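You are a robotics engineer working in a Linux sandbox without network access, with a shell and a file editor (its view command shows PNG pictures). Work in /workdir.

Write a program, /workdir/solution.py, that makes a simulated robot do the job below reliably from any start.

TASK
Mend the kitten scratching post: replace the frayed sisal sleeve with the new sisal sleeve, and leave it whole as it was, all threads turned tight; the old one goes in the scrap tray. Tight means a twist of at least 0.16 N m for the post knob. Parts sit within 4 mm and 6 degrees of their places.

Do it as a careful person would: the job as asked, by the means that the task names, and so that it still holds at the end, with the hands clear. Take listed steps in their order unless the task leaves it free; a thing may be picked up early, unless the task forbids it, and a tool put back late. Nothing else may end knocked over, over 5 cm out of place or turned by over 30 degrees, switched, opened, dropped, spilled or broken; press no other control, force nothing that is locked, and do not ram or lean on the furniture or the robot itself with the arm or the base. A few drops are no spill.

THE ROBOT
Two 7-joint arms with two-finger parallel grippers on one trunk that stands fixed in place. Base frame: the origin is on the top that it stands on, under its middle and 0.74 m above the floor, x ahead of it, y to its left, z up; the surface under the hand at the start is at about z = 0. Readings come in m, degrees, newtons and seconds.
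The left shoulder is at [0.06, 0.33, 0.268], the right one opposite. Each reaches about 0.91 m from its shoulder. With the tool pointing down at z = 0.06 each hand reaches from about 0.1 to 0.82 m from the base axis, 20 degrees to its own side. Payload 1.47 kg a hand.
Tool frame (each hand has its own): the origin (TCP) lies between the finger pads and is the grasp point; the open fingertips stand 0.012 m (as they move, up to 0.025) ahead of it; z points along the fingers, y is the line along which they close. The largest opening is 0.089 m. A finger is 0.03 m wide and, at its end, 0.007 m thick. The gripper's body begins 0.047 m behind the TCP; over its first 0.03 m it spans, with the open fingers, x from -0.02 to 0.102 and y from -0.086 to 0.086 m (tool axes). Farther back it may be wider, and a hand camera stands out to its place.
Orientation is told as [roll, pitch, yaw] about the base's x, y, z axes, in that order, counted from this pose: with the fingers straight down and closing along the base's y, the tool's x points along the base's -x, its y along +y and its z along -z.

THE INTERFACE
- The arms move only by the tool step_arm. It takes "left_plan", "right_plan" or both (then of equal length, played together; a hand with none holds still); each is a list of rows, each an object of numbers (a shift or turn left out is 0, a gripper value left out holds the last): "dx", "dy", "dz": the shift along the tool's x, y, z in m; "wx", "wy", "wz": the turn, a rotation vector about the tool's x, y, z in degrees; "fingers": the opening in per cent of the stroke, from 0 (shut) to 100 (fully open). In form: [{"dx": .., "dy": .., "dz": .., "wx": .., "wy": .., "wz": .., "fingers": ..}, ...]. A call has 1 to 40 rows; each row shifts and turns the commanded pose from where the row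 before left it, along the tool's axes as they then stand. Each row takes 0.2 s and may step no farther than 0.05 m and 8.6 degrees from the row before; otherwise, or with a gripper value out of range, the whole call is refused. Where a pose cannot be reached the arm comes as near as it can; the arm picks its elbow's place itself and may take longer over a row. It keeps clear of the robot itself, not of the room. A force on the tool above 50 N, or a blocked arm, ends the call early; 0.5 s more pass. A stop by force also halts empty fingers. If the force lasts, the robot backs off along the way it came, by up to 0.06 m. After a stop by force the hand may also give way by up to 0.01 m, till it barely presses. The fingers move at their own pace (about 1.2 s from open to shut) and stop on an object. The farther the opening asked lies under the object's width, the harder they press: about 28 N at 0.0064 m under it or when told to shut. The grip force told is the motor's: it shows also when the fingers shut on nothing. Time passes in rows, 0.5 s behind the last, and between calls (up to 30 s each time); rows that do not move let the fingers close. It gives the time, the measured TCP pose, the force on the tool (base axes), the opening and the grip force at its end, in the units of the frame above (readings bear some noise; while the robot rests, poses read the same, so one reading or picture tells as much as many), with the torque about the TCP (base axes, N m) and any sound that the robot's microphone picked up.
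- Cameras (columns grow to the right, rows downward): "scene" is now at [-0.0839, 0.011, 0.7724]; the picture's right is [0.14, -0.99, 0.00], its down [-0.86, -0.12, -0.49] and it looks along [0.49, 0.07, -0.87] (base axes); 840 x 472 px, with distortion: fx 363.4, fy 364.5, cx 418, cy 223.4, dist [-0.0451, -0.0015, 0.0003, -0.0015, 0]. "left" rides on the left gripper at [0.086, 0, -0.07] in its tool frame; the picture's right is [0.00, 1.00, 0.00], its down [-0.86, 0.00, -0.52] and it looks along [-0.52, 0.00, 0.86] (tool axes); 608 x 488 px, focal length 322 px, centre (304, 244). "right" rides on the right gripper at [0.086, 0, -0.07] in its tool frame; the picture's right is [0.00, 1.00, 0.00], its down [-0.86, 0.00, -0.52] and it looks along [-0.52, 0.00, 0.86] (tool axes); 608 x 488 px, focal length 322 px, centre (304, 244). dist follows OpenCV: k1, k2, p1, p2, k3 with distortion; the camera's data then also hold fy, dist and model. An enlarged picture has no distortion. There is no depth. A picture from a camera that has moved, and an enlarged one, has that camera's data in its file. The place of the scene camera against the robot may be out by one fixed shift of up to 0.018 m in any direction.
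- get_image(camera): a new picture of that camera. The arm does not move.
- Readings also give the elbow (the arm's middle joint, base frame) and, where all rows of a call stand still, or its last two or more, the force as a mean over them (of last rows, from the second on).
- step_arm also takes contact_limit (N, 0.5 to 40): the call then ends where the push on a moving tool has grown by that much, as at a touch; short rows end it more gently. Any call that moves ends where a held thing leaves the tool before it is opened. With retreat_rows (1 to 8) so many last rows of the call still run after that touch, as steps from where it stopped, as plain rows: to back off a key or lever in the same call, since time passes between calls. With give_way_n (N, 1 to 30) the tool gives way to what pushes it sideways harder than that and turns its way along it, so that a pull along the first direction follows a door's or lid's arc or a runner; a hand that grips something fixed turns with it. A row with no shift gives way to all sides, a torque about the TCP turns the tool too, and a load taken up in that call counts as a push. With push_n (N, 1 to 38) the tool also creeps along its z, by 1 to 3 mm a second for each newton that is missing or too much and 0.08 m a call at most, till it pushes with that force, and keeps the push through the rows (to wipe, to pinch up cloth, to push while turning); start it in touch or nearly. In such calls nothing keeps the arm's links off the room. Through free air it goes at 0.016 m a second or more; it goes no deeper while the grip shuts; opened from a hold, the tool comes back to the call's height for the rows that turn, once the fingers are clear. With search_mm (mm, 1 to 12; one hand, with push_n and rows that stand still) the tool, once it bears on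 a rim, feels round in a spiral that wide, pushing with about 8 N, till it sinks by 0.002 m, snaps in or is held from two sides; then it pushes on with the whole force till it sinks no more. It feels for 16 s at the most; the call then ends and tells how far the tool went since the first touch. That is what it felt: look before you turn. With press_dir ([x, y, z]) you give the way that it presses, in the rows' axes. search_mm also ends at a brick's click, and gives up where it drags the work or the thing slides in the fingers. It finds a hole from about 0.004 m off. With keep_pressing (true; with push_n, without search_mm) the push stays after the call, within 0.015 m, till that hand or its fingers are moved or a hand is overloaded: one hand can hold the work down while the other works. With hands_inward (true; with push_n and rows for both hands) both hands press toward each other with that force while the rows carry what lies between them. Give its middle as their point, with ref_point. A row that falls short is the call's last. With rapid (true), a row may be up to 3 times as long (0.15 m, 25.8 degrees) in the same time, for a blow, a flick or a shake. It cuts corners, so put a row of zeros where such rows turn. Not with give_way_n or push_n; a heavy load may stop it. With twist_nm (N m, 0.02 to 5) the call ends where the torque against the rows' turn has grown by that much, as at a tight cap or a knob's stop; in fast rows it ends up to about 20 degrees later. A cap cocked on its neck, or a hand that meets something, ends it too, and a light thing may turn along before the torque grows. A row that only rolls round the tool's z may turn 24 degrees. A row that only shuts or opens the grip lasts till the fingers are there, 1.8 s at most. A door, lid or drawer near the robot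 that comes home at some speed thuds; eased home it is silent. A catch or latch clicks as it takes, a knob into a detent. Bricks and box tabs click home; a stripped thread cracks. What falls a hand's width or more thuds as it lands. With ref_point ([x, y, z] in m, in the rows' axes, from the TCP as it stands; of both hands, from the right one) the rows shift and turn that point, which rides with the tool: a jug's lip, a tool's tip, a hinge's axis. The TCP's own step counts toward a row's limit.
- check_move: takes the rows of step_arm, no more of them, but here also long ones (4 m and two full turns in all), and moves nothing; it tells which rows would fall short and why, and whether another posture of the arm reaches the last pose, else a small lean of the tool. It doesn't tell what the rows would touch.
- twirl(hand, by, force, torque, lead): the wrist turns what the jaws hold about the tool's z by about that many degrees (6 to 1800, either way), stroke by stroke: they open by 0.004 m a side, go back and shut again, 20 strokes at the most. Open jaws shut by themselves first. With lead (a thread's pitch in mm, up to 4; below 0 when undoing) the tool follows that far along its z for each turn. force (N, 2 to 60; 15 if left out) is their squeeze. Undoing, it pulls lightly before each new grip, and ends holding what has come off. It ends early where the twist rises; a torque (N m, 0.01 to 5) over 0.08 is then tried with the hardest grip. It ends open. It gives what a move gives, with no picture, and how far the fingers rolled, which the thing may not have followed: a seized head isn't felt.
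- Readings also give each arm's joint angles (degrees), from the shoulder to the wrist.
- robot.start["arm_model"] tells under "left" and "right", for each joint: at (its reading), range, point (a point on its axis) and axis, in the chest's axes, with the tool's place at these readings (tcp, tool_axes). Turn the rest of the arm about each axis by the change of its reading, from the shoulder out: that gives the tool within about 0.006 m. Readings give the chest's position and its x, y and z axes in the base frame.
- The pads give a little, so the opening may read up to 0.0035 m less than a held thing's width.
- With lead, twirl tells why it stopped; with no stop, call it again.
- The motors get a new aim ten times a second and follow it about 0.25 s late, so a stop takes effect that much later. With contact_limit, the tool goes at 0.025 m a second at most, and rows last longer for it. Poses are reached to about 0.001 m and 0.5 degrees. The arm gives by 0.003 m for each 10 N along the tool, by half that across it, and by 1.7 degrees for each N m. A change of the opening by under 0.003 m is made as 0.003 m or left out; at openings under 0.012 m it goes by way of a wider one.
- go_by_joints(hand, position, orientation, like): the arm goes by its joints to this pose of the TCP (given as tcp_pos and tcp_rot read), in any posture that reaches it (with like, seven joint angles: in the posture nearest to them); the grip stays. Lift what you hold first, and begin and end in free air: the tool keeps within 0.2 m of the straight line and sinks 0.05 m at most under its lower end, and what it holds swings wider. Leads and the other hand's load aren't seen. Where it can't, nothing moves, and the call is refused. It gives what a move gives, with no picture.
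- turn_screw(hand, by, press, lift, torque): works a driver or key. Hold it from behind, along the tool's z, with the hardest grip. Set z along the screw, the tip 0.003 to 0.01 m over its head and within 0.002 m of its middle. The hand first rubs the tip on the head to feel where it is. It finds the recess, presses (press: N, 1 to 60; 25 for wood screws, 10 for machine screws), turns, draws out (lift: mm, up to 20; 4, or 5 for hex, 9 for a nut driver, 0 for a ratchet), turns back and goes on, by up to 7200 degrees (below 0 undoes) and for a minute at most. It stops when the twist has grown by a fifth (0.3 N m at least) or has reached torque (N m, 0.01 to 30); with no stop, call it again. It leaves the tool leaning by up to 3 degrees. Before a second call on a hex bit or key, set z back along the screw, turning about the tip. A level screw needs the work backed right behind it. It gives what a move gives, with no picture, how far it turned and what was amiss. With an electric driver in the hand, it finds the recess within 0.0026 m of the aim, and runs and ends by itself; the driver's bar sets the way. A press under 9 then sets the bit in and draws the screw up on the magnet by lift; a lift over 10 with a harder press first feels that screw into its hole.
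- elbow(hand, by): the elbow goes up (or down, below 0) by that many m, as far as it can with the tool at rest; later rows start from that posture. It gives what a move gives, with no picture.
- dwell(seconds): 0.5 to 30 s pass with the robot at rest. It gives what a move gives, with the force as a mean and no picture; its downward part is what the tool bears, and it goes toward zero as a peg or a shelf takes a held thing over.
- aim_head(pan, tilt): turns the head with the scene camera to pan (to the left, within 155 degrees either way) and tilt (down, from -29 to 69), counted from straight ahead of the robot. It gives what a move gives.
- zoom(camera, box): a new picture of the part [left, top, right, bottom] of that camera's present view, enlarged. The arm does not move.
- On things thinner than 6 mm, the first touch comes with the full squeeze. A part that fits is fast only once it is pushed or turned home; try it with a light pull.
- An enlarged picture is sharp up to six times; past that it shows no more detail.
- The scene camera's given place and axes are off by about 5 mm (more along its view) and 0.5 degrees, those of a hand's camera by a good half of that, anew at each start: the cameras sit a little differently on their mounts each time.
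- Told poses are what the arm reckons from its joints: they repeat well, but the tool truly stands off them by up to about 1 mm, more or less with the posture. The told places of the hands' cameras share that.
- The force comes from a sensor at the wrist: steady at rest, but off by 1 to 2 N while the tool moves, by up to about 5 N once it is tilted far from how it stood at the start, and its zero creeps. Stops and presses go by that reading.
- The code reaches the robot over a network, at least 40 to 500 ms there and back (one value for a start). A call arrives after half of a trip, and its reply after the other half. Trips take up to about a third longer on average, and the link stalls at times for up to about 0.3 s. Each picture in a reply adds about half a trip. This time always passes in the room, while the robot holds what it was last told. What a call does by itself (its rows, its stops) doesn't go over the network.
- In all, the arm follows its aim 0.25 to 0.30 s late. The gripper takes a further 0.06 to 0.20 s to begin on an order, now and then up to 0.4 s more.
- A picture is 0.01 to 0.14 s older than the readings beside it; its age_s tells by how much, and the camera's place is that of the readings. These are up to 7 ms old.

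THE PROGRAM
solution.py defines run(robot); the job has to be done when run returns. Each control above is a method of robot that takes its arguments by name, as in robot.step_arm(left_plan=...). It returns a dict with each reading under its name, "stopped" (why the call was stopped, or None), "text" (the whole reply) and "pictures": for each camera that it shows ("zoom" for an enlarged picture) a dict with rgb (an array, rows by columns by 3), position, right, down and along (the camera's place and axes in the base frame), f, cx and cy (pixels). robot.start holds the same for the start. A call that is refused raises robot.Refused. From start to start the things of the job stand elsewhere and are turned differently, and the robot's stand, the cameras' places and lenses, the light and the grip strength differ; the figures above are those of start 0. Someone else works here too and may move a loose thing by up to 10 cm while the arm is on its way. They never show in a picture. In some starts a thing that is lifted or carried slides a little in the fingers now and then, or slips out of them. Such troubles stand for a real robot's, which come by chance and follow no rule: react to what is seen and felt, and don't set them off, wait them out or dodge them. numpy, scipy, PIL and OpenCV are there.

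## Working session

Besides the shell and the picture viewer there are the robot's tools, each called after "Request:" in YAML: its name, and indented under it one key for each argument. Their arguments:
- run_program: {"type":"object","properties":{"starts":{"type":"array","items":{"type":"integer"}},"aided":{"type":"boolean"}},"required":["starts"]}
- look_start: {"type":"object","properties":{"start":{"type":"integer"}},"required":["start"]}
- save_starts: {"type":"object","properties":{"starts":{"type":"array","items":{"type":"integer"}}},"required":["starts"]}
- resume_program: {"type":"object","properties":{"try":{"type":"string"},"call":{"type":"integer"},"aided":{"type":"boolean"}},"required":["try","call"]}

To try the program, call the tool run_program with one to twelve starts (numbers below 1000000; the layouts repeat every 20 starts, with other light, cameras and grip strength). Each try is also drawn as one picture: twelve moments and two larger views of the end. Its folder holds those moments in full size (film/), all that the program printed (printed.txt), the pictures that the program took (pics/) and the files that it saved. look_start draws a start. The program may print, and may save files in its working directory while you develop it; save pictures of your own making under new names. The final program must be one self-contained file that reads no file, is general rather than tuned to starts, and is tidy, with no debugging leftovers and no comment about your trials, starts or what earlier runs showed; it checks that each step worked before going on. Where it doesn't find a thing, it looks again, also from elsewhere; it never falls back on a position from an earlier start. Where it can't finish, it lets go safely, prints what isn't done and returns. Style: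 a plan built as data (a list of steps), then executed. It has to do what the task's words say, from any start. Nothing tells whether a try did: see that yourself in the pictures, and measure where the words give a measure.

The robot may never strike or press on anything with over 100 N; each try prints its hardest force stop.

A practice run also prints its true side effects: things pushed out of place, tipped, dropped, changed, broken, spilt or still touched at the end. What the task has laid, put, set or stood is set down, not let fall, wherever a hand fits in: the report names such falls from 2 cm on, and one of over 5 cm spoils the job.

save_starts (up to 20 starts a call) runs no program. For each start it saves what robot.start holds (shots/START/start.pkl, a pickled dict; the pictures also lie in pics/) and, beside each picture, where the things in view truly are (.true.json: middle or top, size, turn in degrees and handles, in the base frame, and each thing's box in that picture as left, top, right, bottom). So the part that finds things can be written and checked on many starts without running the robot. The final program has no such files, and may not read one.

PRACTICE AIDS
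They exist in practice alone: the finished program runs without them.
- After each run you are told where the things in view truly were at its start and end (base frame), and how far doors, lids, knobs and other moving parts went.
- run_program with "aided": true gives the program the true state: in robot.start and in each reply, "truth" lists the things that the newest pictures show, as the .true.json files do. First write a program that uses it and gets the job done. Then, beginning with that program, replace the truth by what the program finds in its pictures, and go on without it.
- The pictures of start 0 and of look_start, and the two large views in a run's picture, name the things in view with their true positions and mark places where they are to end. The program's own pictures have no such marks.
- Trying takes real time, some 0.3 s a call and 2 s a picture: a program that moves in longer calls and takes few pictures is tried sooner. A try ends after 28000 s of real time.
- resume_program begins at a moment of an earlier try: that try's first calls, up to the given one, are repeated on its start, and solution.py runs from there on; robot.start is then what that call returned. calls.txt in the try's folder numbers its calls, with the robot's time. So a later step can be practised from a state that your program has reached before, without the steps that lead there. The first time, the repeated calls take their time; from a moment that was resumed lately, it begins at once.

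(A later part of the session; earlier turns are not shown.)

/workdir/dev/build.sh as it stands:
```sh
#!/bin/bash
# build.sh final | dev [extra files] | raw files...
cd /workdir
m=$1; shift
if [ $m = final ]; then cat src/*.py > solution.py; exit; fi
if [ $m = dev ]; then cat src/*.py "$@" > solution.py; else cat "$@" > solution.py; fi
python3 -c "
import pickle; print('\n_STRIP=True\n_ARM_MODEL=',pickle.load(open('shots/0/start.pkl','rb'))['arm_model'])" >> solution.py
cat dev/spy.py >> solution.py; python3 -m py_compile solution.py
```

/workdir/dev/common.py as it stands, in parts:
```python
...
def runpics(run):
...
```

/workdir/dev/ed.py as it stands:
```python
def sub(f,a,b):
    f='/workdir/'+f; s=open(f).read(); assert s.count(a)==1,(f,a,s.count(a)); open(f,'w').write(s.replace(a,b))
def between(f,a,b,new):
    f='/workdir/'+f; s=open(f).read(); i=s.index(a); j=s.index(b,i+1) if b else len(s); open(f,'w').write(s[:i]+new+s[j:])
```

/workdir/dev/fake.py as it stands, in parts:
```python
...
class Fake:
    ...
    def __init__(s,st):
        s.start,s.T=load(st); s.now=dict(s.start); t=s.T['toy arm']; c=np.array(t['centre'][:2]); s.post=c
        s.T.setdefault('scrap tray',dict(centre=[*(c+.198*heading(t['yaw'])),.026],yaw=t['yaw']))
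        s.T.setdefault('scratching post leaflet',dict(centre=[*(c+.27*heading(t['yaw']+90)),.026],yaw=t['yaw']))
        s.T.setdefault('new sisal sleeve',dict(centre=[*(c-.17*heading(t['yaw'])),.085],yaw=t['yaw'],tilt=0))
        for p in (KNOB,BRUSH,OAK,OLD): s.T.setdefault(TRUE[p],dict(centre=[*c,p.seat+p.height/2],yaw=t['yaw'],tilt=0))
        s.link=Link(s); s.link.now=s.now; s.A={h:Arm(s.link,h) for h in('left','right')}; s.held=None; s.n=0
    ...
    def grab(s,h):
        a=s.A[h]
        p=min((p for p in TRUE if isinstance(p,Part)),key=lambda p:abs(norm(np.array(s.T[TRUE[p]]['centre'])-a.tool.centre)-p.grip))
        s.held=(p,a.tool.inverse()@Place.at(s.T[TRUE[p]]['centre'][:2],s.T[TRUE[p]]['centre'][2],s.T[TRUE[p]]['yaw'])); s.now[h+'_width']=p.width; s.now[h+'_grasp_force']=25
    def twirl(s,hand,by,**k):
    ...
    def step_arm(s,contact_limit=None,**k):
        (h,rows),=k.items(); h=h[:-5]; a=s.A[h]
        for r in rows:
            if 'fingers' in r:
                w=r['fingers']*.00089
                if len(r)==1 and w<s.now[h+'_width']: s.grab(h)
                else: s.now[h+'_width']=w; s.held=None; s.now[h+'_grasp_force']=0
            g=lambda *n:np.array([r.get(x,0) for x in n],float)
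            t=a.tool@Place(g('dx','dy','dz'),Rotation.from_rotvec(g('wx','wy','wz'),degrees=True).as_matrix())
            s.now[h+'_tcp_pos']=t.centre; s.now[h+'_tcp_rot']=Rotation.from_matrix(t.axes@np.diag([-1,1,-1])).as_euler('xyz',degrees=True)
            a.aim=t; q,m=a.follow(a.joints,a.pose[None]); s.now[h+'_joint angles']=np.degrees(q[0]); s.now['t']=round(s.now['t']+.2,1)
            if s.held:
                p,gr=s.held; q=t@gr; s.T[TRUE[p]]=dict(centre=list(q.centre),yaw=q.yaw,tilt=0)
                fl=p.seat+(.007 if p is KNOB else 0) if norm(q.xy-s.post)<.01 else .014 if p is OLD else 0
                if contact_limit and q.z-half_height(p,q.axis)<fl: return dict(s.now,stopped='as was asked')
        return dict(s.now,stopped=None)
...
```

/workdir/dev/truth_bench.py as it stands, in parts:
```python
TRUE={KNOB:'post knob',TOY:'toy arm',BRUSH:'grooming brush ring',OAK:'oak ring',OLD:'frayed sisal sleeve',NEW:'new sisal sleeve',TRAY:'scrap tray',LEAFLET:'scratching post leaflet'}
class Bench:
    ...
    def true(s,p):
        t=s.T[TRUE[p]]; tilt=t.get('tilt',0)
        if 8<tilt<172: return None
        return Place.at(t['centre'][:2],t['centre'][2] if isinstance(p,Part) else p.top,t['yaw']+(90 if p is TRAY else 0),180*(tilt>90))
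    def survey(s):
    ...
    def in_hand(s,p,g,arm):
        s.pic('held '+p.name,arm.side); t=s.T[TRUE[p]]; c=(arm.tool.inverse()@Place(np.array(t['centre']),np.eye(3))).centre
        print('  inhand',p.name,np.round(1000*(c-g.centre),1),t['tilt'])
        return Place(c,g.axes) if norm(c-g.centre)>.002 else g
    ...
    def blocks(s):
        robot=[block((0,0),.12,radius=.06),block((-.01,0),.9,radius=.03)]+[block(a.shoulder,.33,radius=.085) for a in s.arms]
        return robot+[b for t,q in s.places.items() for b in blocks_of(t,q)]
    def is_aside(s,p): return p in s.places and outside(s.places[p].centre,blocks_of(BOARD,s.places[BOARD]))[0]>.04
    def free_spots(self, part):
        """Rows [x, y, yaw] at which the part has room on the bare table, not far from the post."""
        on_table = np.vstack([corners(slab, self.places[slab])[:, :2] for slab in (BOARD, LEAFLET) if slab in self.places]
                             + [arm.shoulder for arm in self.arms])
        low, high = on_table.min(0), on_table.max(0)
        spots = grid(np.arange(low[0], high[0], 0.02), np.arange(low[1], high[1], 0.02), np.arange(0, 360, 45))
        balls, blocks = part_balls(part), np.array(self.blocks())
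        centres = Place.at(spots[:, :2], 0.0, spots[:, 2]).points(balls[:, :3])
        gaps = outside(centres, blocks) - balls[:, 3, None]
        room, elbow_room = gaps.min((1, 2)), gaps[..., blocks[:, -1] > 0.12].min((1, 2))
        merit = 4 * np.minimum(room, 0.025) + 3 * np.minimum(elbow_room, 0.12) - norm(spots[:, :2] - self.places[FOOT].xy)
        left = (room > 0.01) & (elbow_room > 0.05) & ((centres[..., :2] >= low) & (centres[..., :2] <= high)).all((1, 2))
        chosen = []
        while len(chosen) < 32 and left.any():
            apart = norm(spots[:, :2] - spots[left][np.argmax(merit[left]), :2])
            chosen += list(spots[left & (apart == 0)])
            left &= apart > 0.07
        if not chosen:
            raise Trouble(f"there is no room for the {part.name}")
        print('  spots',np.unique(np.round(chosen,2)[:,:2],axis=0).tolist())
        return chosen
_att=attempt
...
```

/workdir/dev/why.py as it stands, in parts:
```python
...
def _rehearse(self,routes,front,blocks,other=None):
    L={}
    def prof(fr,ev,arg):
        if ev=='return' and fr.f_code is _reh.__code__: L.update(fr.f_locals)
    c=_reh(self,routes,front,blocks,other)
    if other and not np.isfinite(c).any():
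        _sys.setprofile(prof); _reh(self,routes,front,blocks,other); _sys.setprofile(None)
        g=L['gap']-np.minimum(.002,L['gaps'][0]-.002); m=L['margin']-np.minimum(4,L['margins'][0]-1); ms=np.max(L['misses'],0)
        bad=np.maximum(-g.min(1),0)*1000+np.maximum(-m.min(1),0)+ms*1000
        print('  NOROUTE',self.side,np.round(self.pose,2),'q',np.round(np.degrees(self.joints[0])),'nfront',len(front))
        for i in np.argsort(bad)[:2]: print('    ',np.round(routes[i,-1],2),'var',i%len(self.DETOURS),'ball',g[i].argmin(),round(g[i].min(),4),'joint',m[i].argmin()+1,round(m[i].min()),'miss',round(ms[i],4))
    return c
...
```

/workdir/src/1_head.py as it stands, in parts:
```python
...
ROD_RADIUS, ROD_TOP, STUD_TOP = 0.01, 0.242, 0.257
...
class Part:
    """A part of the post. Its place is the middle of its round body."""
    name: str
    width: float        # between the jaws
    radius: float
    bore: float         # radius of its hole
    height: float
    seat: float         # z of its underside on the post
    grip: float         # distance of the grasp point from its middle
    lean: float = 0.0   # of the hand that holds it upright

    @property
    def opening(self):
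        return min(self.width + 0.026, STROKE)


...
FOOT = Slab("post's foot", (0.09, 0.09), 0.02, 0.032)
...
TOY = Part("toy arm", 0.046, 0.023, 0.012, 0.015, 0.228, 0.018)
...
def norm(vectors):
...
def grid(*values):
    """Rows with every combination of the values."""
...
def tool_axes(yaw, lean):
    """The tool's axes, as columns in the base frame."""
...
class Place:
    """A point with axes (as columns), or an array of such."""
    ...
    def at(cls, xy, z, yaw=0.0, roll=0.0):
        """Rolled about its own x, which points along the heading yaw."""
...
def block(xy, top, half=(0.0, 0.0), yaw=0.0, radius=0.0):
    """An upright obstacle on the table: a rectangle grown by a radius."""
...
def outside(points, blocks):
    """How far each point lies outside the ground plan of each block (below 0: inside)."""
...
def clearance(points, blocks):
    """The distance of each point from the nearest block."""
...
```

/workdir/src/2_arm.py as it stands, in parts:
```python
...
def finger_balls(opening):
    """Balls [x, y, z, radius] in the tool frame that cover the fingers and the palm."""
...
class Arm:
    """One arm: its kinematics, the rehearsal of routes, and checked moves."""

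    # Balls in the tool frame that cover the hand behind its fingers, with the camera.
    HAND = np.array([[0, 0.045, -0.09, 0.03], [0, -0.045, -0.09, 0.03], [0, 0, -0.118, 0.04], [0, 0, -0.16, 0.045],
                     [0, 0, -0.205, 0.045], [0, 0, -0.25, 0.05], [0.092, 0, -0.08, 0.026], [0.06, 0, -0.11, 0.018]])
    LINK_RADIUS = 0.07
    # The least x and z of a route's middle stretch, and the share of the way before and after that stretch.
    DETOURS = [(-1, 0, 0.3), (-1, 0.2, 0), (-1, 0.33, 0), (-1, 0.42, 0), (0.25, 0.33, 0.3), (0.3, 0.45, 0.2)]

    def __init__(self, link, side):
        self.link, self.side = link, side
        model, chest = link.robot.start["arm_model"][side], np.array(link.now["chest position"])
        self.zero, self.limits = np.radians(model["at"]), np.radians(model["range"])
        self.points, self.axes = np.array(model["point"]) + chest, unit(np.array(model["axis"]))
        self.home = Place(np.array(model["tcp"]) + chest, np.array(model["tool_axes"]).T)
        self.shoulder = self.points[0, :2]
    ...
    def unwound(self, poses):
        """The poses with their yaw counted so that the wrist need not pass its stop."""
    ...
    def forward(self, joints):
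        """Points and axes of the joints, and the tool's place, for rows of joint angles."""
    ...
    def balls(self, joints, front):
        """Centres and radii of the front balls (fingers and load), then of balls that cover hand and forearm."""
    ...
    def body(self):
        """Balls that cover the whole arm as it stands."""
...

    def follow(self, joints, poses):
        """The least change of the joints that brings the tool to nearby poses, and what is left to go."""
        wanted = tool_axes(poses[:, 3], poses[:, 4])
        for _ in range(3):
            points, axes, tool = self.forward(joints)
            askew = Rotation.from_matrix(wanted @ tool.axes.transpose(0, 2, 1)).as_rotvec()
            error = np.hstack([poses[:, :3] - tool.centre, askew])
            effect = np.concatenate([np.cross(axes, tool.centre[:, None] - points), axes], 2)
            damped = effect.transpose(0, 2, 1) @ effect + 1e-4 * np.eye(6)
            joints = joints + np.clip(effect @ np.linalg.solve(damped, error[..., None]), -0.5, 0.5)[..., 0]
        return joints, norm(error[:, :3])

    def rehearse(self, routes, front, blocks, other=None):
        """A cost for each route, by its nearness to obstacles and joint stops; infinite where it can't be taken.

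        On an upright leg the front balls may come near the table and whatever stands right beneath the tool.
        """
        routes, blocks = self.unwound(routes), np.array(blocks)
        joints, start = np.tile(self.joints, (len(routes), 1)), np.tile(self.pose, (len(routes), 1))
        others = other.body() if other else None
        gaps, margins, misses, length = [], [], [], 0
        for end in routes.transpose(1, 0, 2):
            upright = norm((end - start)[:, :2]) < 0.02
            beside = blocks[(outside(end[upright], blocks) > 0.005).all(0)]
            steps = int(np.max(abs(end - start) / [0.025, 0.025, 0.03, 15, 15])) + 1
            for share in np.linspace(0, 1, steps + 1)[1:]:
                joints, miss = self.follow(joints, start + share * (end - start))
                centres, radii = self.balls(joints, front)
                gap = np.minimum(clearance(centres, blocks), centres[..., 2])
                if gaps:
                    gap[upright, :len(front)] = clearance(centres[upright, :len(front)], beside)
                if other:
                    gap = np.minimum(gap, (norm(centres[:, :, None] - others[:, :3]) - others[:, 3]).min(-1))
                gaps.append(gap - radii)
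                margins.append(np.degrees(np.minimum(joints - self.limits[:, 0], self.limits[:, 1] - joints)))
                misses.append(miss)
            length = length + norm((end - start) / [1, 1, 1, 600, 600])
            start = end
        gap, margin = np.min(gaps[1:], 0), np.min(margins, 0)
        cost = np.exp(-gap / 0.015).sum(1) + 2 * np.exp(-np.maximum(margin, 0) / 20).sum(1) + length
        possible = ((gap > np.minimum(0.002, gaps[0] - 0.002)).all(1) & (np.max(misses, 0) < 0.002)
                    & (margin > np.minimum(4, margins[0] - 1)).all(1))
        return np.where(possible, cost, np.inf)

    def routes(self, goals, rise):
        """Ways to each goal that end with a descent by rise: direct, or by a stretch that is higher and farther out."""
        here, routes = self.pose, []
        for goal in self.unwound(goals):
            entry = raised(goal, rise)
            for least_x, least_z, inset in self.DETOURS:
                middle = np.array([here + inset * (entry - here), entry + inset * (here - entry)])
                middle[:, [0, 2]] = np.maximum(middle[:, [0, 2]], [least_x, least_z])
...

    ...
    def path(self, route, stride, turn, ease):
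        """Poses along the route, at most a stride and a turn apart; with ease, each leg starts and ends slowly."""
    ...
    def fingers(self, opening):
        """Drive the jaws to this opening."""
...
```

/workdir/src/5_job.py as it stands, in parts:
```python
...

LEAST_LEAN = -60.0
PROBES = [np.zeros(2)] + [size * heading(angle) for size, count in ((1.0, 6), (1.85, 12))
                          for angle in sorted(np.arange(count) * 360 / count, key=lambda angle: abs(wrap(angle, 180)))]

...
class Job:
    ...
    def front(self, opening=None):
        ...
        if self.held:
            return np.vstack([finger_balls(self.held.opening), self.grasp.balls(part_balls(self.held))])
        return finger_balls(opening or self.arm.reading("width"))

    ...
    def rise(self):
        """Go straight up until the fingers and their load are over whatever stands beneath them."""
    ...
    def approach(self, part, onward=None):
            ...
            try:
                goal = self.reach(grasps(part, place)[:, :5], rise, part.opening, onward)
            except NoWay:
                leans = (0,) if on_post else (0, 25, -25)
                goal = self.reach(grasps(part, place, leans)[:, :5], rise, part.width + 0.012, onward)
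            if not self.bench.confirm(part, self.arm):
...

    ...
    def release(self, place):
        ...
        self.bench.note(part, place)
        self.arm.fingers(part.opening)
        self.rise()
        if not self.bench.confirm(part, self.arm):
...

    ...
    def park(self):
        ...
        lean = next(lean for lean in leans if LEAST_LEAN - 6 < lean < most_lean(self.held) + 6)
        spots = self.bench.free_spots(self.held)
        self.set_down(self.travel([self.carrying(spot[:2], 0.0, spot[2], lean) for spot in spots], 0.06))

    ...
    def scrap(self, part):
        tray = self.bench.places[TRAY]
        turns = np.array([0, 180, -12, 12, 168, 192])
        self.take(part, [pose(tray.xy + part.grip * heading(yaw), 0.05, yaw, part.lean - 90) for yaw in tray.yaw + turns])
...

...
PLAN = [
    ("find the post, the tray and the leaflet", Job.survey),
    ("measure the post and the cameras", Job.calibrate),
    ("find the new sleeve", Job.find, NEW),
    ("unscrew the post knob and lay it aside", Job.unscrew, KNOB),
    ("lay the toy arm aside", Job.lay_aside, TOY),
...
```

```bash
cd /workdir && python3 - <<'E'
import sys; sys.path.insert(0,'dev')
from ed import *
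f='src/2_arm.py'
sub(f,'''                misses.append(miss)
''','''                strains.append(miss / 0.02)
''')
sub(f,'gaps, margins, misses, length = [], [], [], 0','gaps, margins, strains, length = [], [], [], 0')
between(f,'    def follow(','    def routes(','''    def follow(self, joints, poses):
        """The least change of the joints that brings the tool to nearby poses, and how far that stretches the arm."""
        wanted = tool_axes(poses[:, 3], poses[:, 4])
        for _ in range(3):
            points, axes, tool = self.forward(joints)
            askew = Rotation.from_matrix(wanted @ tool.axes.transpose(0, 2, 1)).as_rotvec()
            error = np.hstack([poses[:, :3] - tool.centre, askew])
            effect = np.concatenate([np.cross(axes, tool.centre[:, None] - points), axes], 2)
            damped = effect.transpose(0, 2, 1) @ effect + 1e-3 * np.eye(6)
            joints = joints + np.clip(effect @ np.linalg.solve(damped, error[..., None]), -0.5, 0.5)[..., 0]
        return joints, np.where(norm(error[:, :3]) < 0.02, norm(points[:, 5] - points[:, 1]), self.FULL_STRETCH)

    def rehearse(self, routes, front, blocks, other=None):
        """A cost for each route, by its nearness to obstacles and joint stops; infinite where it can't be taken.

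        On an upright leg the front balls may come near the table and whatever stands right beneath the tool.
        """
        routes, blocks = self.unwound(routes), np.array(blocks)
        joints, start = np.tile(self.joints, (len(routes), 1)), np.tile(self.pose, (len(routes), 1))
        others = other.body() if other else None
        gaps, margins, length = [], [], 0
        for end in routes.transpose(1, 0, 2):
            upright = norm((end - start)[:, :2]) < 0.02
            beside = blocks[(outside(end[upright], blocks) > 0.005).all(0)]
            steps = int(np.max(abs(end - start) / [0.025, 0.025, 0.03, 15, 15])) + 1
            for share in np.linspace(0, 1, steps + 1)[1:]:
                joints, stretch = self.follow(joints, start + share * (end - start))
                centres, radii = self.balls(joints, front)
                gap = np.minimum(clearance(centres, blocks), centres[..., 2])
                if gaps:
                    gap[upright, :len(front)] = clearance(centres[upright, :len(front)], beside)
                if other:
                    gap = np.minimum(gap, (norm(centres[:, :, None] - others[:, :3]) - others[:, 3]).min(-1))
                gaps.append(gap - radii)
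                to_stops = np.degrees(np.minimum(joints - self.limits[:, 0], self.limits[:, 1] - joints))
                margins.append(np.column_stack([to_stops, 500 * (self.FULL_STRETCH - stretch)]))
            length = length + norm((end - start) / [1, 1, 1, 600, 600])
            start = end
        gap, margin = np.min(gaps[1:], 0), np.min(margins, 0)
        cost = np.exp(-gap / 0.015).sum(1) + 3 * np.exp(-np.maximum(margin, 0) / 20).sum(1) + 0.6 * length
        possible = (gap > np.minimum(0.002, gaps[0] - 0.002)).all(1) & (margin > np.minimum(4, margins[0] - 1)).all(1)
        return np.where(possible, cost, np.inf)

''')
sub(f,'''    LINK_RADIUS = 0.07
''','''    LINK_RADIUS = 0.07
    FULL_STRETCH = 0.645    # from shoulder to wrist
''')
f='dev/truth_bench.py'
sub(f,"return robot+[","return robot+([block(s.places[FOOT].xy,STUD_TOP,radius=ROD_RADIUS)] if FOOT in s.places else [])+[")
sub(f,'def free_spots(self, part):','def free_spots(self, part, arm):')
sub(f,"+ [arm.shoulder for arm in self.arms])","+ [each.shoulder for each in self.arms])")
sub(f,"low, high = on_table.min(0), on_table.max(0)","low, high = on_table.min(0) + [0.14, 0], on_table.max(0)")
sub(f,"- norm(spots[:, :2] - self.places[FOOT].xy)\n","- norm(spots[:, :2] - self.places[FOOT].xy)\n        merit -= abs(norm(spots[:, :2] - arm.shoulder) - 0.4)\n")
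sub('src/5_job.py','free_spots(self.held)','free_spots(self.held, self.arm)')
E
dev/build.sh dev dev/truth_bench.py dev/why.py; python3 -c "
import sys; sys.path.insert(0,'dev')
from fake import *
a=Fake(0).A['right']; p=a.points; print(np.round(p,3),norm(p[3]-p[1]),norm(p[5]-p[3]),np.degrees(a.limits))"
cat > dev/fakeall.sh <<'E'
cd /workdir; python3 dev/fake.py v 0 1 2 3 4 5 6 7 8 9 > /tmp/o1 & python3 dev/fake.py v 10 11 12 13 14 15 16 17 18 19 > /tmp/o2; wait; cat /tmp/o1 /tmp/o2 | grep -v "^  go\|^==" | awk '/^[0-9]+ ==/{printf "\n%s:",$1; n=0; next} n++<5{printf " %s", substr($0,1,150)}'
E
bash dev/fakeall.sh; echo; head -48 /tmp/o1 | tail -34| tr -d '\n' | sed 's/== /\n/g; s/\.0\([],]\)/\1/g'
```

```text
[[ 0.06  -0.33   0.268]
 [ 0.06  -0.33   0.268]
 [ 0.023 -0.365  0.556]
 [ 0.058 -0.327  0.566]
 [ 0.268 -0.09   0.718]
 [ 0.268 -0.09   0.718]
 [ 0.319 -0.034  0.621]] 0.297726418041799 0.3511965546528041 [[-175.  175.]
 [-116.  118.]
 [-175.  175.]
 [  -3.  181.]
 [-175.  175.]
 [ -95.  178.]
 [-175.  175.]]

0: The scratching post is mended. 289.2 11
1: The scratching post is mended. 294.2 11
2:
10: The scratching post is mended. 289.0 11
11: The scratching post is mended. 304.8 12
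12:

unscrew the post knob and lay it aside 47.4  go r [0.29, 0.07, 0.27, 270, 0]  go r [0.46, -0.31, 0.03, 180, 0]
lay the toy arm aside 64.4  go r [0.29, 0.07, 0.27, 270, 0]  go r [0.58, -0.31, 0.03, 180, 0]
lay the brush ring aside 83.4  go r [0.29, 0.07, 0.22, 270, 0]  go r [0.42, -0.25, 0.03, 135, 0]
lay the oak ring aside 104.8  go r [0.29, 0.07, 0.21, 270, 0]  go r [0.38, -0.33, 0.03, 225, 0]
lay the frayed sleeve in the scrap tray 127.6  go r [0.3, -0.62, 0.48, 130, 0]  go l [0.29, 0.07, 0.16, 198, 50]  go l [0.24, -0.13, 0.04, 180, -40]
put the new sleeve on 162.2  go l [0.3, 0.62, 0.48, 230, 0]  go r [0.21, 0.25, 0.14, 171, 50]  go r [0.29, 0.07, 0.16, 162, 50]
put the oak ring back 198.2  go r [0.38, -0.33, 0.03, 225, 0]  go r [0.29, 0.07, 0.21, 306, -0]
put the brush ring back 221.6  go r [0.42, -0.25, 0.03, 279, 0]  go r [0.29, 0.07, 0.23, 306, -0]
put the toy arm back 242.8  go r [0.58, -0.31, 0.03, 180, 0]  go r [0.29, 0.07, 0.25, 270, -0]
screw the post knob on tight 265.0  go r [0.46, -0.31, 0.03, 225, 0]  go r [0.29, 0.07, 0.28, 260.09, -0]
take the hands clear 284.2  go r [0.3, -0.62, 0.48, 130, 0]Traceback (most recent call last):
  File "/workdir/dev/fake.py", line 51, in <module>
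    with contextlib.redirect_stdout(b): S._run(f)
                                        ~~~~~~^^^
  File "/workdir/solution.py", line 854, in run
    if attempt(job, *step):
       ~~~~~~~^^^^^^^^^^^^
  File "/workdir/solution.py", line 935, in attempt
    def attempt(job,title,*a): print('==',title,job.bench.link.now['t']); return _att(job,title,*a)
                                                                                 ~~~~^^^^^^^^^^^^^^
  File "/workdir/solution.py", line 843, in attempt
    skill(job, *arguments)
    ~~~~~^^^^^^^^^^^^^^^^^
  File "/workdir/solution.py", line 767, in lay_aside
    self.park()
    ~~~~~~~~~^^
  File "/workdir/solution.py", line 688, in park
    self.set_down(self.travel([self.carrying(spot[:2], 0.0, spot[2], lean) for spot in spots], 0.06))
                  ~~~~~~~~~~~^^^^^^^^^^^^^^^^^^^^^^^^^^^^^^^^^^^^^^^^^^^^^^^^^^^^^^^^^^^^^^^^^^^^^^^
  File "/workdir/dev/fake.py", line 46, in travel
    g=tr(s,*a,**k); print('  go',s.arm.side[0],np.round(g,2).tolist()); return g
  File "/workdir/solution.py", line 512, in travel
    costs = self.arm.rehearse(routes, self.front(opening), self.bench.blocks(), self.other)
  File "/workdir/solution.py", line 946, in _rehearse
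    g=L['gap']-np.minimum(.002,L['gaps'][0]-.002); m=L['margin']-np.minimum(4,L['margins'][0]-1); ms=np.max(L['misses'],0)
                                                                                                            ~^^^^^^^^^^
KeyError: 'misses'
Traceback (most recent call last):
  File "/workdir/dev/fake.py", line 51, in <module>
    with contextlib.redirect_stdout(b): S._run(f)
                                        ~~~~~~^^^
  File "/workdir/solution.py", line 854, in run
    if attempt(job, *step):
       ~~~~~~~^^^^^^^^^^^^
  File "/workdir/solution.py", line 935, in attempt
    def attempt(job,title,*a): print('==',title,job.bench.link.now['t']); return _att(job,title,*a)
                                                                                 ~~~~^^^^^^^^^^^^^^
  File "/workdir/solution.py", line 843, in attempt
    skill(job, *arguments)
    ~~~~~^^^^^^^^^^^^^^^^^
  File "/workdir/solution.py", line 774, in scrap
    goal = self.travel([self.carrying(tray.xy, TRAY_FLOOR, yaw, self.upright_lean() - 90)
  File "/workdir/dev/fake.py", line 46, in travel
    g=tr(s,*a,**k); print('  go',s.arm.side[0],np.round(g,2).tolist()); return g
  File "/workdir/solution.py", line 512, in travel
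    costs = self.arm.rehearse(routes, self.front(opening), self.bench.blocks(), self.other)
  File "/workdir/solution.py", line 946, in _rehearse
    g=L['gap']-np.minimum(.002,L['gaps'][0]-.002); m=L['margin']-np.minimum(4,L['margins'][0]-1); ms=np.max(L['misses'],0)
                                                                                                            ~^^^^^^^^^^
KeyError: 'misses'
```

```bash
cd /workdir && python3 - <<'E'
import sys; sys.path.insert(0,'dev')
from ed import *
sub('dev/why.py',"; ms=np.max(L['misses'],0)",""); sub('dev/why.py',"+ms*1000",""); sub('dev/why.py',",'miss',round(ms[i],4)","")
sub('dev/why.py',"np.round(self.pose,2)","np.round(self.pose,2).tolist()");sub('dev/why.py',"np.round(routes[i,-1],2)","np.round(routes[i,-1],2).tolist()")
sub('dev/truth_bench.py',"merit -= abs(norm(spots[:, :2] - arm.shoulder) - 0.4)","merit -= 8 * (norm(spots[:, :2] - arm.shoulder) - 0.4) ** 2")
E
dev/build.sh dev dev/truth_bench.py dev/why.py; bash dev/fakeall.sh
```

```text
0: The scratching post is mended. 293.4 11
1: The scratching post is mended. 294.0 11
2:   NOROUTE right [0.29, 0.02, 0.31, 270.0, 0.0] q [ 28. -13.  25. 116.   6.  76. -38.] nfront 16      [0.34, -0.31, 0.03, 360.0, 0.0] var 2 ball 2 -0.0002 joint 7 7      [0.34, -0.31, 0.03, 360.0, 0.0] var 3 ball 2 -0.0002 joint 7 7 lay the toy arm aside: the right arm has no clear way   NOROUTE right [0.29, 0.02, 0.31, 270.0, 0.0] q [ 28. -13.  25. 116.   6.  76. -38.] nfront 16
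3: The scratching post is mended. 279.0 11
4:   NOROUTE right [0.29, 0.07, 0.4, 126.0, 50.0] q [-28. -21.  53. 112.  65.  96.  74.] nfront 13      [0.24, -0.12, 0.04, 168.0, -40.0] var 5 ball 6 -0.0037 joint 4 7      [0.24, -0.12, 0.04, 168.0, -40.0] var 4 ball 6 -0.0037 joint 4 8 lay the frayed sleeve in the scrap tray: the right arm has no clear way   NOROUTE right [0.54, -0.27, 0.19, 90.0, 50.0] q [-45.  16.  35. 117.  44.  68.  56.] nfront 13
5: The scratching post is mended. 292.0 11
6: The scratching post is mended. 295.4 11
7: The scratching post is mended. 288.2 11
8: The scratching post is mended. 289.2 11
9: The scratching post is mended. 289.8 12
10: The scratching post is mended. 291.4 11
11: The scratching post is mended. 296.8 11
12:   NOROUTE right [0.29, 0.07, 0.4, 126.0, 50.0] q [-28. -21.  53. 112.  64.  96.  74.] nfront 13      [0.24, -0.12, 0.04, 168.0, -40.0] var 5 ball 6 -0.0037 joint 4 7      [0.24, -0.12, 0.04, 168.0, -40.0] var 4 ball 6 -0.0037 joint 4 8 lay the frayed sleeve in the scrap tray: the right arm has no clear way   NOROUTE right [0.54, -0.27, 0.19, 90.0, 50.0] q [-45.  16.  35. 117.  44.  68.  56.] nfront 13
13:   NOROUTE right [0.29, 0.07, 0.4, 126.0, 50.0] q [-28. -21.  53. 112.  65.  96.  74.] nfront 13      [0.24, -0.12, 0.04, 168.0, -40.0] var 5 ball 6 -0.0037 joint 4 7      [0.24, -0.12, 0.04, 168.0, -40.0] var 4 ball 6 -0.0037 joint 4 8 lay the frayed sleeve in the scrap tray: the right arm has no clear way   NOROUTE right [0.54, -0.27, 0.19, 90.0, 50.0] q [-45.  16.  35. 117.  44.  68.  56.] nfront 13
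14: The scratching post is mended. 287.0 11
15: The scratching post is mended. 293.4 11
16: The scratching post is mended. 324.2 15
17:   NOROUTE right [0.29, 0.07, 0.4, 126.0, 50.0] q [-28. -21.  53. 112.  65.  96.  73.] nfront 13      [0.24, -0.12, 0.04, 168.0, -40.0] var 5 ball 6 -0.0037 joint 4 7      [0.24, -0.12, 0.04, 168.0, -40.0] var 4 ball 6 -0.0037 joint 4 8 lay the frayed sleeve in the scrap tray: the right arm has no clear way   NOROUTE right [0.54, -0.27, 0.19, 90.0, 50.0] q [-45.  16.  35. 117.  44.  68.  56.] nfront 13
18: The scratching post is mended. 293.4 11
19:   NOROUTE right [0.29, 0.07, 0.4, 126.0, 50.0] q [-16. -16.  45. 112.  61.  91.  76.] nfront 13      [0.24, -0.12, 0.04, 168.0, -40.0] var 4 ball 6 -0.0036 joint 4 6      [0.24, -0.12, 0.04, 168.0, -40.0] var 1 ball 6 -0.0036 joint 4 6 lay the frayed sleeve in the scrap tray: the right arm has no clear way   NOROUTE right [0.34, -0.29, 0.19, 135.0, 50.0] q [-28.   1.  15. 129.  24.  95.  24.] nfront 13
```

```bash
cd /workdir && python3 - <<'E'
import sys; sys.path.insert(0,'dev')
from ed import *
f='src/5_job.py'
sub(f,"finger_balls(self.held.opening)","finger_balls(self.held.width + NARROW)")
sub(f,"self.arm.fingers(part.opening)\n        self.rise()","self.arm.fingers(part.width + NARROW)\n        self.rise()")
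sub(f,"rise, part.opening, onward","rise, part.width + WIDE, onward")
sub(f,"rise, part.width + 0.012, onward","rise, part.width + NARROW, onward")
sub(f,"LEAST_LEAN = -60.0\n","LEAST_LEAN = -60.0\nWIDE, NARROW = 0.028, 0.014     # how much wider than a part the fingers open\n")
sub(f,"turns = np.array([0, 180, -12, 12, 168, 192])","turns = grid([0, 180], [0, -9, 9, -18, 18]).sum(1)")
between('src/1_head.py','\n    @property\n    def opening','\n\nBOARD =','')
sub('dev/truth_bench.py','''        while len(chosen) < 32 and left.any():''','''        while len(chosen) < 6 and left.any():''')
sub('dev/truth_bench.py','''chosen += list(spots[left & (apart == 0)])''','''chosen.append(spots[left & (apart == 0)])''')
sub('dev/truth_bench.py','''        print('  spots',np.unique(np.round(chosen,2)[:,:2],axis=0).tolist())
        return chosen''','''        return np.vstack(chosen)''')
E
dev/build.sh dev dev/truth_bench.py dev/why.py; bash dev/fakeall.sh; echo; grep -h -A4 "== lay the frayed" /tmp/o1 /tmp/o2 | grep -- "-40" | sort | uniq -c
```

```text
0: The scratching post is mended. 293.2 12
1: The scratching post is mended. 291.2 10
2: The scratching post is mended. 305.0 11
3: The scratching post is mended. 316.0 11
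4: The scratching post is mended. 287.8 10
5: The scratching post is mended. 295.0 10
6: The scratching post is mended. 294.4 11
7: The scratching post is mended. 291.8 10
8: The scratching post is mended. 288.2 10
9: The scratching post is mended. 276.2 11
10: The scratching post is mended. 287.4 11
11: The scratching post is mended. 296.8 11
12: The scratching post is mended. 288.0 10
13: The scratching post is mended. 288.6 10
14: The scratching post is mended. 285.4 10
15: put the toy arm back: the toy arm does not come to sit well in the fingers put the toy arm back: the toy arm does not come to sit well in the fingers put the toy arm back: the toy arm does not come to sit well in the fingers put the toy arm back: the toy arm does not come to sit well in the fingers put the toy arm back: the toy arm does not come to sit well in the fingers
16: The scratching post is mended. 278.4 10
17: The scratching post is mended. 288.4 11
18: The scratching post is mended. 288.2 10
19: The scratching post is mended. 293.2 10
      1   go l [0.24, -0.09, 0.04, 189.0, -40.0]
      4   go l [0.24, -0.13, 0.04, 180.0, -40.0]
      2   go l [0.24, -0.17, 0.04, 171.0, -40.0]
      1   go l [0.26, -0.04, 0.04, 261.0, -40.0]
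      1   go l [0.29, -0.03, 0.04, 0.0, -40.0]
      6   go r [0.24, -0.12, 0.04, 171.0, -40.0]
      1   go r [0.34, -0.09, 0.04, 351.0, -40.0]
      3   go r [0.34, -0.14, 0.04, 351.0, -40.0]
      1   go r [0.34, -0.18, 0.04, 360.0, -40.0]
```

```bash
cd /workdir && python3 - <<'E'
import sys; sys.path.insert(0,'dev')
from ed import *
sub('dev/truth_bench.py','''        chosen = []
''','''        left &= norm(spots[:, :2] - self.last_seen[part]) > 0.07
        chosen = []
''')
E
dev/build.sh dev dev/truth_bench.py dev/why.py; python3 dev/fake.py q 15
```

```text
15 The scratching post is mended. 310.2 11
```

Request:
run_program:
  starts: [1,2,9]
  aided: true

```text
start 1: the program ran to its end; ended at 370 s after 100 calls; force stops 0; side effects: none; picture: runs/010_start1/film.png
truly, at the start (base frame, m): new sisal sleeve middle [0.248, 0.255, 0.085], turned 156.0 degrees; oak ring middle [0.29, 0.07, 0.19], turned -90.0 degrees; grooming brush ring middle [0.29, 0.07, 0.213], turned -90.0 degrees; toy arm middle [0.29, 0.07, 0.248], turned -90.0 degrees; post knob middle [0.29, 0.07, 0.257], turned -90.0 degrees; frayed sisal sleeve middle [0.29, 0.07, 0.107], turned -90.0 degrees; scrap tray inside top [0.29, -0.128, 0.014], turned -90.0 degrees; scratching post leaflet middle [0.591, 0.112, 0.133], turned -97.0 degrees; scrap tray middle [0.29, -0.128, 0.026], turned -90.0 degrees
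truly, at the end (base frame, m): new sisal sleeve middle [0.248, 0.255, 0.085], turned 156.0 degrees; oak ring middle [0.29, 0.07, 0.19], turned -90.0 degrees; grooming brush ring middle [0.29, 0.07, 0.213], turned -90.0 degrees; toy arm middle [0.29, 0.07, 0.248], turned -90.0 degrees; post knob middle [0.5, -0.25, 0.014], turned -45.0 degrees; frayed sisal sleeve middle [0.29, 0.07, 0.107], turned -90.0 degrees; scrap tray inside top [0.29, -0.128, 0.014], turned -90.0 degrees
lay the toy arm aside: the fingers do not hold the toy arm
lay the toy arm aside: the fingers do not hold the toy arm
lay the toy arm aside: the fingers do not hold the toy arm
lay the toy arm aside: the fingers do not hold the toy arm
lay the toy arm aside: the fingers do not hold the toy arm
Not done: lay the toy arm aside; lay the brush ring aside; lay the oak ring aside; lay the frayed sleeve in the scrap tray; put the new sleeve on; put the oak ring back; put the brush ring back; put t real 463 s

start 2: the program ran to its end; ended at 372 s after 105 calls; force stops 0; side effects: none; picture: runs/010_start2/film.png
truly, at the start (base frame, m): new sisal sleeve middle [0.266, 0.215, 0.085], turned 178.0 degrees; oak ring middle [0.29, 0.02, 0.19], turned -90.0 degrees; grooming brush ring middle [0.29, 0.02, 0.213], turned -90.0 degrees; toy arm middle [0.29, 0.02, 0.248], turned -90.0 degrees; post knob middle [0.29, 0.02, 0.257], turned -90.0 degrees; frayed sisal sleeve middle [0.29, 0.02, 0.107], turned -90.0 degrees; scrap tray inside top [0.29, -0.178, 0.014], turned -90.0 degrees; scrap tray middle [0.29, -0.178, 0.026], turned -90.0 degrees; scratching post leaflet middle [0.56, -0.032, 0.133], turned -89.0 degrees; kitten post foot middle [0.29, 0.02, 0.133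], turned -90.0 degrees
truly, at the end (base frame, m): new sisal sleeve middle [0.266, 0.215, 0.085], turned 178.0 degrees; oak ring middle [0.291, 0.02, 0.19], turned -89.0 degrees; grooming brush ring middle [0.291, 0.02, 0.213], turned -88.0 degrees; toy arm middle [0.29, 0.02, 0.248], turned -40.0 degrees; post knob middle [0.482, -0.329, 0.014], turned 90.0 degrees; frayed sisal sleeve middle [0.291, 0.02, 0.107], turned -89.0 degrees; scrap tray inside top [0.29, -0.178, 0.014], turned -90.0 degrees
lay the toy arm aside: the fingers do not hold the toy arm
lay the toy arm aside: the fingers do not hold the toy arm
lay the toy arm aside: the fingers do not hold the toy arm
lay the toy arm aside: the fingers do not hold the toy arm
lay the toy arm aside: the fingers do not hold the toy arm
Not done: lay the toy arm aside; lay the brush ring aside; lay the oak ring aside; lay the frayed sleeve in the scrap tray; put the new sleeve on; put the oak ring back; put the brush ring back; put t real 467 s

start 9: the program ran to its end; ended at 16 s after 5 calls; force stops 0; side effects: none; picture: runs/010_start9/film.png
truly, at the start (base frame, m): new sisal sleeve middle [0.634, -0.017, 0.085], turned -119.0 degrees; oak ring middle [0.47, 0.01, 0.19], turned 180.0 degrees; grooming brush ring middle [0.47, 0.01, 0.213], turned -180.0 degrees; toy arm middle [0.47, 0.01, 0.248], turned -180.0 degrees; post knob middle [0.47, 0.01, 0.257], turned -180.0 degrees; frayed sisal sleeve middle [0.47, 0.01, 0.107], turned -180.0 degrees; scrap tray inside top [0.272, 0.01, 0.014], turned 180.0 degrees; scratching post leaflet middle [0.39, -0.331, 0.133], turned -179.0 degrees
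truly, at the end (base frame, m): new sisal sleeve middle [0.634, -0.017, 0.085], turned -119.0 degrees; oak ring middle [0.47, 0.01, 0.19], turned 180.0 degrees; grooming brush ring middle [0.47, 0.01, 0.213], turned -180.0 degrees; toy arm middle [0.47, 0.01, 0.248], turned -180.0 degrees; post knob middle [0.47, 0.01, 0.257], turned -180.0 degrees; frayed sisal sleeve middle [0.47, 0.01, 0.107], turned -180.0 degrees; scrap tray inside top [0.272, 0.01, 0.014], turned 180.0 degrees
CRASH Traceback (most recent call last):
KeyError: 'scrap tray' real 13 s
```

```bash
cd /workdir && grep -A22 -m1 "== lay the toy" runs/010_start1/log.txt | cut -c1-170; grep -A60 "== unscrew" runs/010_start1/log.txt | grep -m14 "twirl\|inhand\|TOUCH" | cut -c1-200; python3 - <<'E'
import sys; sys.path.insert(0,'dev')
from common import *
for e in runpics('010_start2'):
    if 'kitten post foot' in e['truth']: print(e['tag'],e['truth']['kitten post foot']); break
E
```

```text
== lay the toy arm aside 292.5
   #54 check every row is in reach
   #55 step_ r t299.2 [0.2912, 0.0712, 0.325] [-0.1, -0.3, -90.1] F [0.2, -0.2, 0.2] w 0.0739 0.1 q [25, -4, 34, 104, 2, 79, -31] 
   #56 pic17 {'camera': 'right'} confirm toy arm
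   #57 pic18 {'camera': 'scene', 'box': [392, 95, 529, 232]} confirm toy arm
   #58 step_ r t301.5 [0.2914, 0.0708, 0.3249] [-0.2, -0.3, -90.1] F [0.2, -0.3, -0.8] w 0.0739 0.1 q [25, -4, 34, 104, 2, 79, -32] 
   #59 step_ r t304.8 [0.2911, 0.0706, 0.266] [0.0, 0.2, -90.1] F [-0.3, 0.1, -0.2] w 0.0739 0.1 q [26, -3, 34, 114, 2, 69, -32] 
   #60 step_ r t307.1 [0.291, 0.0706, 0.2664] [0.0, 0.3, -90.1] F [-1.0, 0.1, 1.8] w 0.0372 0.5 q [26, -3, 34, 114, 2, 69, -32] 
lay the toy arm aside: the fingers do not hold the toy arm
== let go safely 307.1
   #61 step_ r t308.9 [0.291, 0.0703, 0.2658] [-0.1, 0.3, -90.1] F [0.0, -0.4, 0.0] w 0.0672 0.0 q [26, -4, 34, 114, 2, 69, -32] 
   #62 step_ r t311.0 [0.2912, 0.0706, 0.3016] [0.0, 0.3, -90.1] F [-0.2, -0.3, -0.6] w 0.0672 0.1 q [25, -4, 33, 109, 3, 74, -32] 
== lay the toy arm aside 311.0
   #63 check every row is in reach
   #64 step_ r t313.1 [0.2907, 0.0701, 0.3249] [0.0, 0.3, -90.1] F [-0.5, -0.1, -0.3] w 0.0739 0.0 q [25, -4, 33, 105, 3, 78, -32] 
   #65 pic19 {'camera': 'right'} confirm toy arm
   #66 pic20 {'camera': 'scene', 'box': [392, 95, 529, 232]} confirm toy arm
   #67 step_ r t315.4 [0.2906, 0.0702, 0.3248] [-0.1, 0.3, -90.1] F [-0.7, -0.1, -0.4] w 0.0739 0.0 q [25, -4, 33, 105, 3, 78, -32] 
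   #68 step_ r t318.7 [0.2904, 0.0701, 0.2661] [0.1, -0.2, -90.1] F [-0.4, -0.3, -0.4] w 0.0739 0.1 q [26, -3, 34, 114, 2, 69, -31] 
   #69 step_ r t320.4 [0.2904, 0.0701, 0.2664] [0.1, -0.2, -90.1] F [-0.5, -0.2, 0.5] w 0.0372 0.2 q [26, -3, 34, 114, 2, 69, -31] 
lay the toy arm aside: the fingers do not hold the toy arm
== let go safely 320.4
   #70 step_ r t322.2 [0.2904, 0.07, 0.2661] [0.0, -0.2, -90.1] F [-0.5, 0.1, -0.4] w 0.0672 0.1 q [26, -3, 34, 114, 2, 69, -31] 
   #41 twirl r t146.7 [0.29, 0.07, 0.2747] [-0.4, 0.5, 30.3] F [-0.3, -0.3, -0.2] w 0.0569 0.0 q [27, -3, 32, 112, 2, 71, -152]  fingers rolled: -840.0 strokes: 6
   #42 twirl r t209.9 [0.2906, 0.0701, 0.277] [0.5, 0.0, 30.7] F [-0.2, -0.3, -0.5] w 0.0569 0.1 q [32, -4, 27, 112, 2, 71, -152]  fingers rolled: -720.0 strokes: 5
   #43 twirl r t271.7 [0.2903, 0.0698, 0.2852] [0.2, 0.3, 31.2] F [-0.1, -0.4, -0.5] w 0.0379 28.1 q [33, -4, 26, 111, 2, 72, -153] it has come off its thread and is still held fingers rolled: -720.0 
  inhand post knob [0.2 0.2 0.3] 1
   #49 step_ r t288.8 [0.5011, -0.2493, 0.0297] [0.1, 0.0, -44.7] F [-0.1, -0.2, 0.1] w 0.0379 27.4 q [8, 16, 2, 133, -1, 30, -124] stopped in row 7 (right hand): TOUCH
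survey {'name': 'kitten post foot', 'centre': [0.29, 0.02, 0.133], 'size': [0.18, 0.18, 0.246], 'yaw': -90.0, 'tilt': 0, 'foot_top_z': [0.01, 0.257]}
```

```bash
cd /workdir && python3 - <<'E'
import sys; sys.path.insert(0,'dev')
from ed import *
f='dev/truth_bench.py'
sub(f,"TRAY:'scrap tray'","TRAY:'scrap tray inside'")
sub(f,"return Place.at(t['centre'][:2],t['centre'][2] if","c=t.get('centre',t.get('top'))\n        return Place.at(c[:2],c[2]-.0125*(p is TOY) if")
sub(f,"Place(np.array(t['centre']),np.eye(3))","Place(np.array(t['centre'])-[0,0,.0125*(p is TOY)],np.eye(3))")
sub('dev/fake.py',"setdefault('scrap tray',","setdefault('scrap tray inside',")
sub('dev/fake.py',"centre=list(q.centre)","centre=list(q.centre+[0,0,.0125*(p is TOY)])")
sub('dev/fake.py',"s.T[TRUE[p]]['centre'][2],","s.T[TRUE[p]]['centre'][2]-.0125*(p is TOY),")
sub('dev/fake.py',"np.array(s.T[TRUE[p]]['centre'])-a","np.array(s.T[TRUE[p]]['centre'])-[0,0,.0125*(p is TOY)]-a")
E
dev/build.sh dev dev/truth_bench.py dev/why.py; bash dev/fakeall.sh
```

```text
0: The scratching post is mended. 291.6 12
1: The scratching post is mended. 287.8 11
2: The scratching post is mended. 303.0 13
3:   NOROUTE left [0.24, 0.17, 0.31, 90.0, 0.0] q [  4. -54.  23. 141.  19.  91. -72.] nfront 16      [0.44, 0.43, 0.03, 180.0, 0.0] var 2 ball 16 -0.0003 joint 4 32      [0.44, 0.43, 0.03, 180.0, 0.0] var 5 ball 16 -0.0003 joint 4 32 lay the toy arm aside: the left arm has no clear way   NOROUTE left [0.24, 0.17, 0.31, 90.0, 0.0] q [  4. -54.  23. 141.  19.  91. -72.] nfront 16
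4: The scratching post is mended. 284.4 12
5: The scratching post is mended. 290.2 12
6: The scratching post is mended. 291.0 13
7: The scratching post is mended. 290.0 12
8: The scratching post is mended. 285.8 12
9: The scratching post is mended. 276.0 10
10: The scratching post is mended. 284.0 12
11: The scratching post is mended. 296.6 13
12: The scratching post is mended. 284.8 12
13: The scratching post is mended. 285.2 12
14: The scratching post is mended. 282.8 12
15: The scratching post is mended. 310.6 14
16: The scratching post is mended. 294.2 14
17: The scratching post is mended. 285.2 12
18: The scratching post is mended. 285.2 10
19: The scratching post is mended. 291.0 10
```

Request:
run_program:
  starts: [1,2,9]
  aided: true

```text
start 1: the program ran to its end; ended at 490 s after 145 calls; force stops 0; side effects: none; picture: runs/011_start1/film.png
truly, at the start (base frame, m): new sisal sleeve middle [0.248, 0.255, 0.085], turned 156.0 degrees; oak ring middle [0.29, 0.07, 0.19], turned -90.0 degrees; grooming brush ring middle [0.29, 0.07, 0.213], turned -90.0 degrees; toy arm middle [0.29, 0.07, 0.248], turned -90.0 degrees; post knob middle [0.29, 0.07, 0.257], turned -90.0 degrees; frayed sisal sleeve middle [0.29, 0.07, 0.107], turned -90.0 degrees; scrap tray inside top [0.29, -0.128, 0.014], turned -90.0 degrees; scratching post leaflet middle [0.591, 0.112, 0.133], turned -97.0 degrees; scrap tray middle [0.29, -0.128, 0.026], turned -90.0 degrees
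truly, at the end (base frame, m): new sisal sleeve middle [0.248, 0.255, 0.085], turned 156.0 degrees; oak ring middle [0.579, -0.25, 0.008], turned -72.0 degrees; grooming brush ring middle [0.44, -0.21, 0.015], turned 171.0 degrees; toy arm middle [0.441, -0.311, 0.02], turned -180.0 degrees; post knob middle [0.501, -0.249, 0.014], turned -45.0 degrees; frayed sisal sleeve middle [0.29, -0.119, 0.04], turned 80.0 degrees; scrap tray inside top [0.29, -0.128, 0.014], turned -90.0 degrees; kitten post foot middle [0.29, 0.07, 0.133], turned -90.0 degrees; mending board middle [0.29, 0.07, 0.005], turned -90.0 degrees; scrap tray middle [0.29, -0.128, 0.026], turned -90.0 degrees
MOVED frayed sleeve
lay the frayed sleeve in the scrap tray: the frayed sleeve did not stay where it was put
CRASH Traceback (most recent call last):
RuntimeError: lying frayed sleeve real 630 s

start 2: the program ran to its end; ended at 475 s after 145 calls; force stops 0; side effects: none; picture: runs/011_start2/film.png
truly, at the start (base frame, m): new sisal sleeve middle [0.266, 0.215, 0.085], turned 178.0 degrees; oak ring middle [0.29, 0.02, 0.19], turned -90.0 degrees; grooming brush ring middle [0.29, 0.02, 0.213], turned -90.0 degrees; toy arm middle [0.29, 0.02, 0.248], turned -90.0 degrees; post knob middle [0.29, 0.02, 0.257], turned -90.0 degrees; frayed sisal sleeve middle [0.29, 0.02, 0.107], turned -90.0 degrees; scrap tray inside top [0.29, -0.178, 0.014], turned -90.0 degrees; scrap tray middle [0.29, -0.178, 0.026], turned -90.0 degrees; scratching post leaflet middle [0.56, -0.032, 0.133], turned -89.0 degrees; kitten post foot middle [0.29, 0.02, 0.133], turned -90.0 degrees
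truly, at the end (base frame, m): new sisal sleeve middle [0.266, 0.215, 0.085], turned 178.0 degrees; oak ring middle [0.6, 0.309, 0.008], turned -108.0 degrees; grooming brush ring middle [0.519, 0.312, 0.015], turned -63.0 degrees; toy arm middle [0.339, -0.311, 0.02], turned 0.0 degrees; post knob middle [0.48, -0.33, 0.014], turned 88.0 degrees; frayed sisal sleeve middle [0.289, -0.169, 0.04], turned -98.0 degrees; scrap tray inside top [0.29, -0.178, 0.014], turned -90.0 degrees; kitten post foot middle [0.29, 0.02, 0.133], turned -90.0 degrees; mending board middle [0.29, 0.02, 0.005], turned -90.0 degrees; scrap tray middle [0.29, -0.178, 0.026], turned -90.0 degrees
MOVED frayed sleeve
lay the frayed sleeve in the scrap tray: the frayed sleeve did not stay where it was put
CRASH Traceback (most recent call last):
RuntimeError: lying frayed sleeve real 623 s

start 9: the program ran to its end; ended at 380 s after 118 calls; force stops 0; side effects: none; picture: runs/011_start9/film.png
truly, at the start (base frame, m): new sisal sleeve middle [0.634, -0.017, 0.085], turned -119.0 degrees; oak ring middle [0.47, 0.01, 0.19], turned 180.0 degrees; grooming brush ring middle [0.47, 0.01, 0.213], turned -180.0 degrees; toy arm middle [0.47, 0.01, 0.248], turned -180.0 degrees; post knob middle [0.47, 0.01, 0.257], turned -180.0 degrees; frayed sisal sleeve middle [0.47, 0.01, 0.107], turned -180.0 degrees; scrap tray inside top [0.272, 0.01, 0.014], turned 180.0 degrees; scratching post leaflet middle [0.39, -0.331, 0.133], turned -179.0 degrees
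truly, at the end (base frame, m): new sisal sleeve middle [0.634, -0.017, 0.085], turned -119.0 degrees; oak ring middle [0.502, 0.137, 0.026], turned -86.0 degrees; grooming brush ring middle [0.521, 0.169, 0.015], turned 161.0 degrees; toy arm middle [0.48, 0.329, 0.02], turned 180.0 degrees; post knob middle [0.519, 0.249, 0.014], turned -90.0 degrees; frayed sisal sleeve middle [0.47, 0.01, 0.107], turned -180.0 degrees; scrap tray inside top [0.272, 0.01, 0.014], turned -180.0 degrees; kitten post foot middle [0.47, 0.01, 0.133], turned -180.0 degrees; mending board middle [0.47, 0.01, 0.005], turned -180.0 degrees; scrap tray middle [0.272, 0.01, 0.026], turned -180.0 degrees
lay the oak ring aside: the part has left the fingers
CRASH Traceback (most recent call last):
RuntimeError: lying oak ring real 521 s
```

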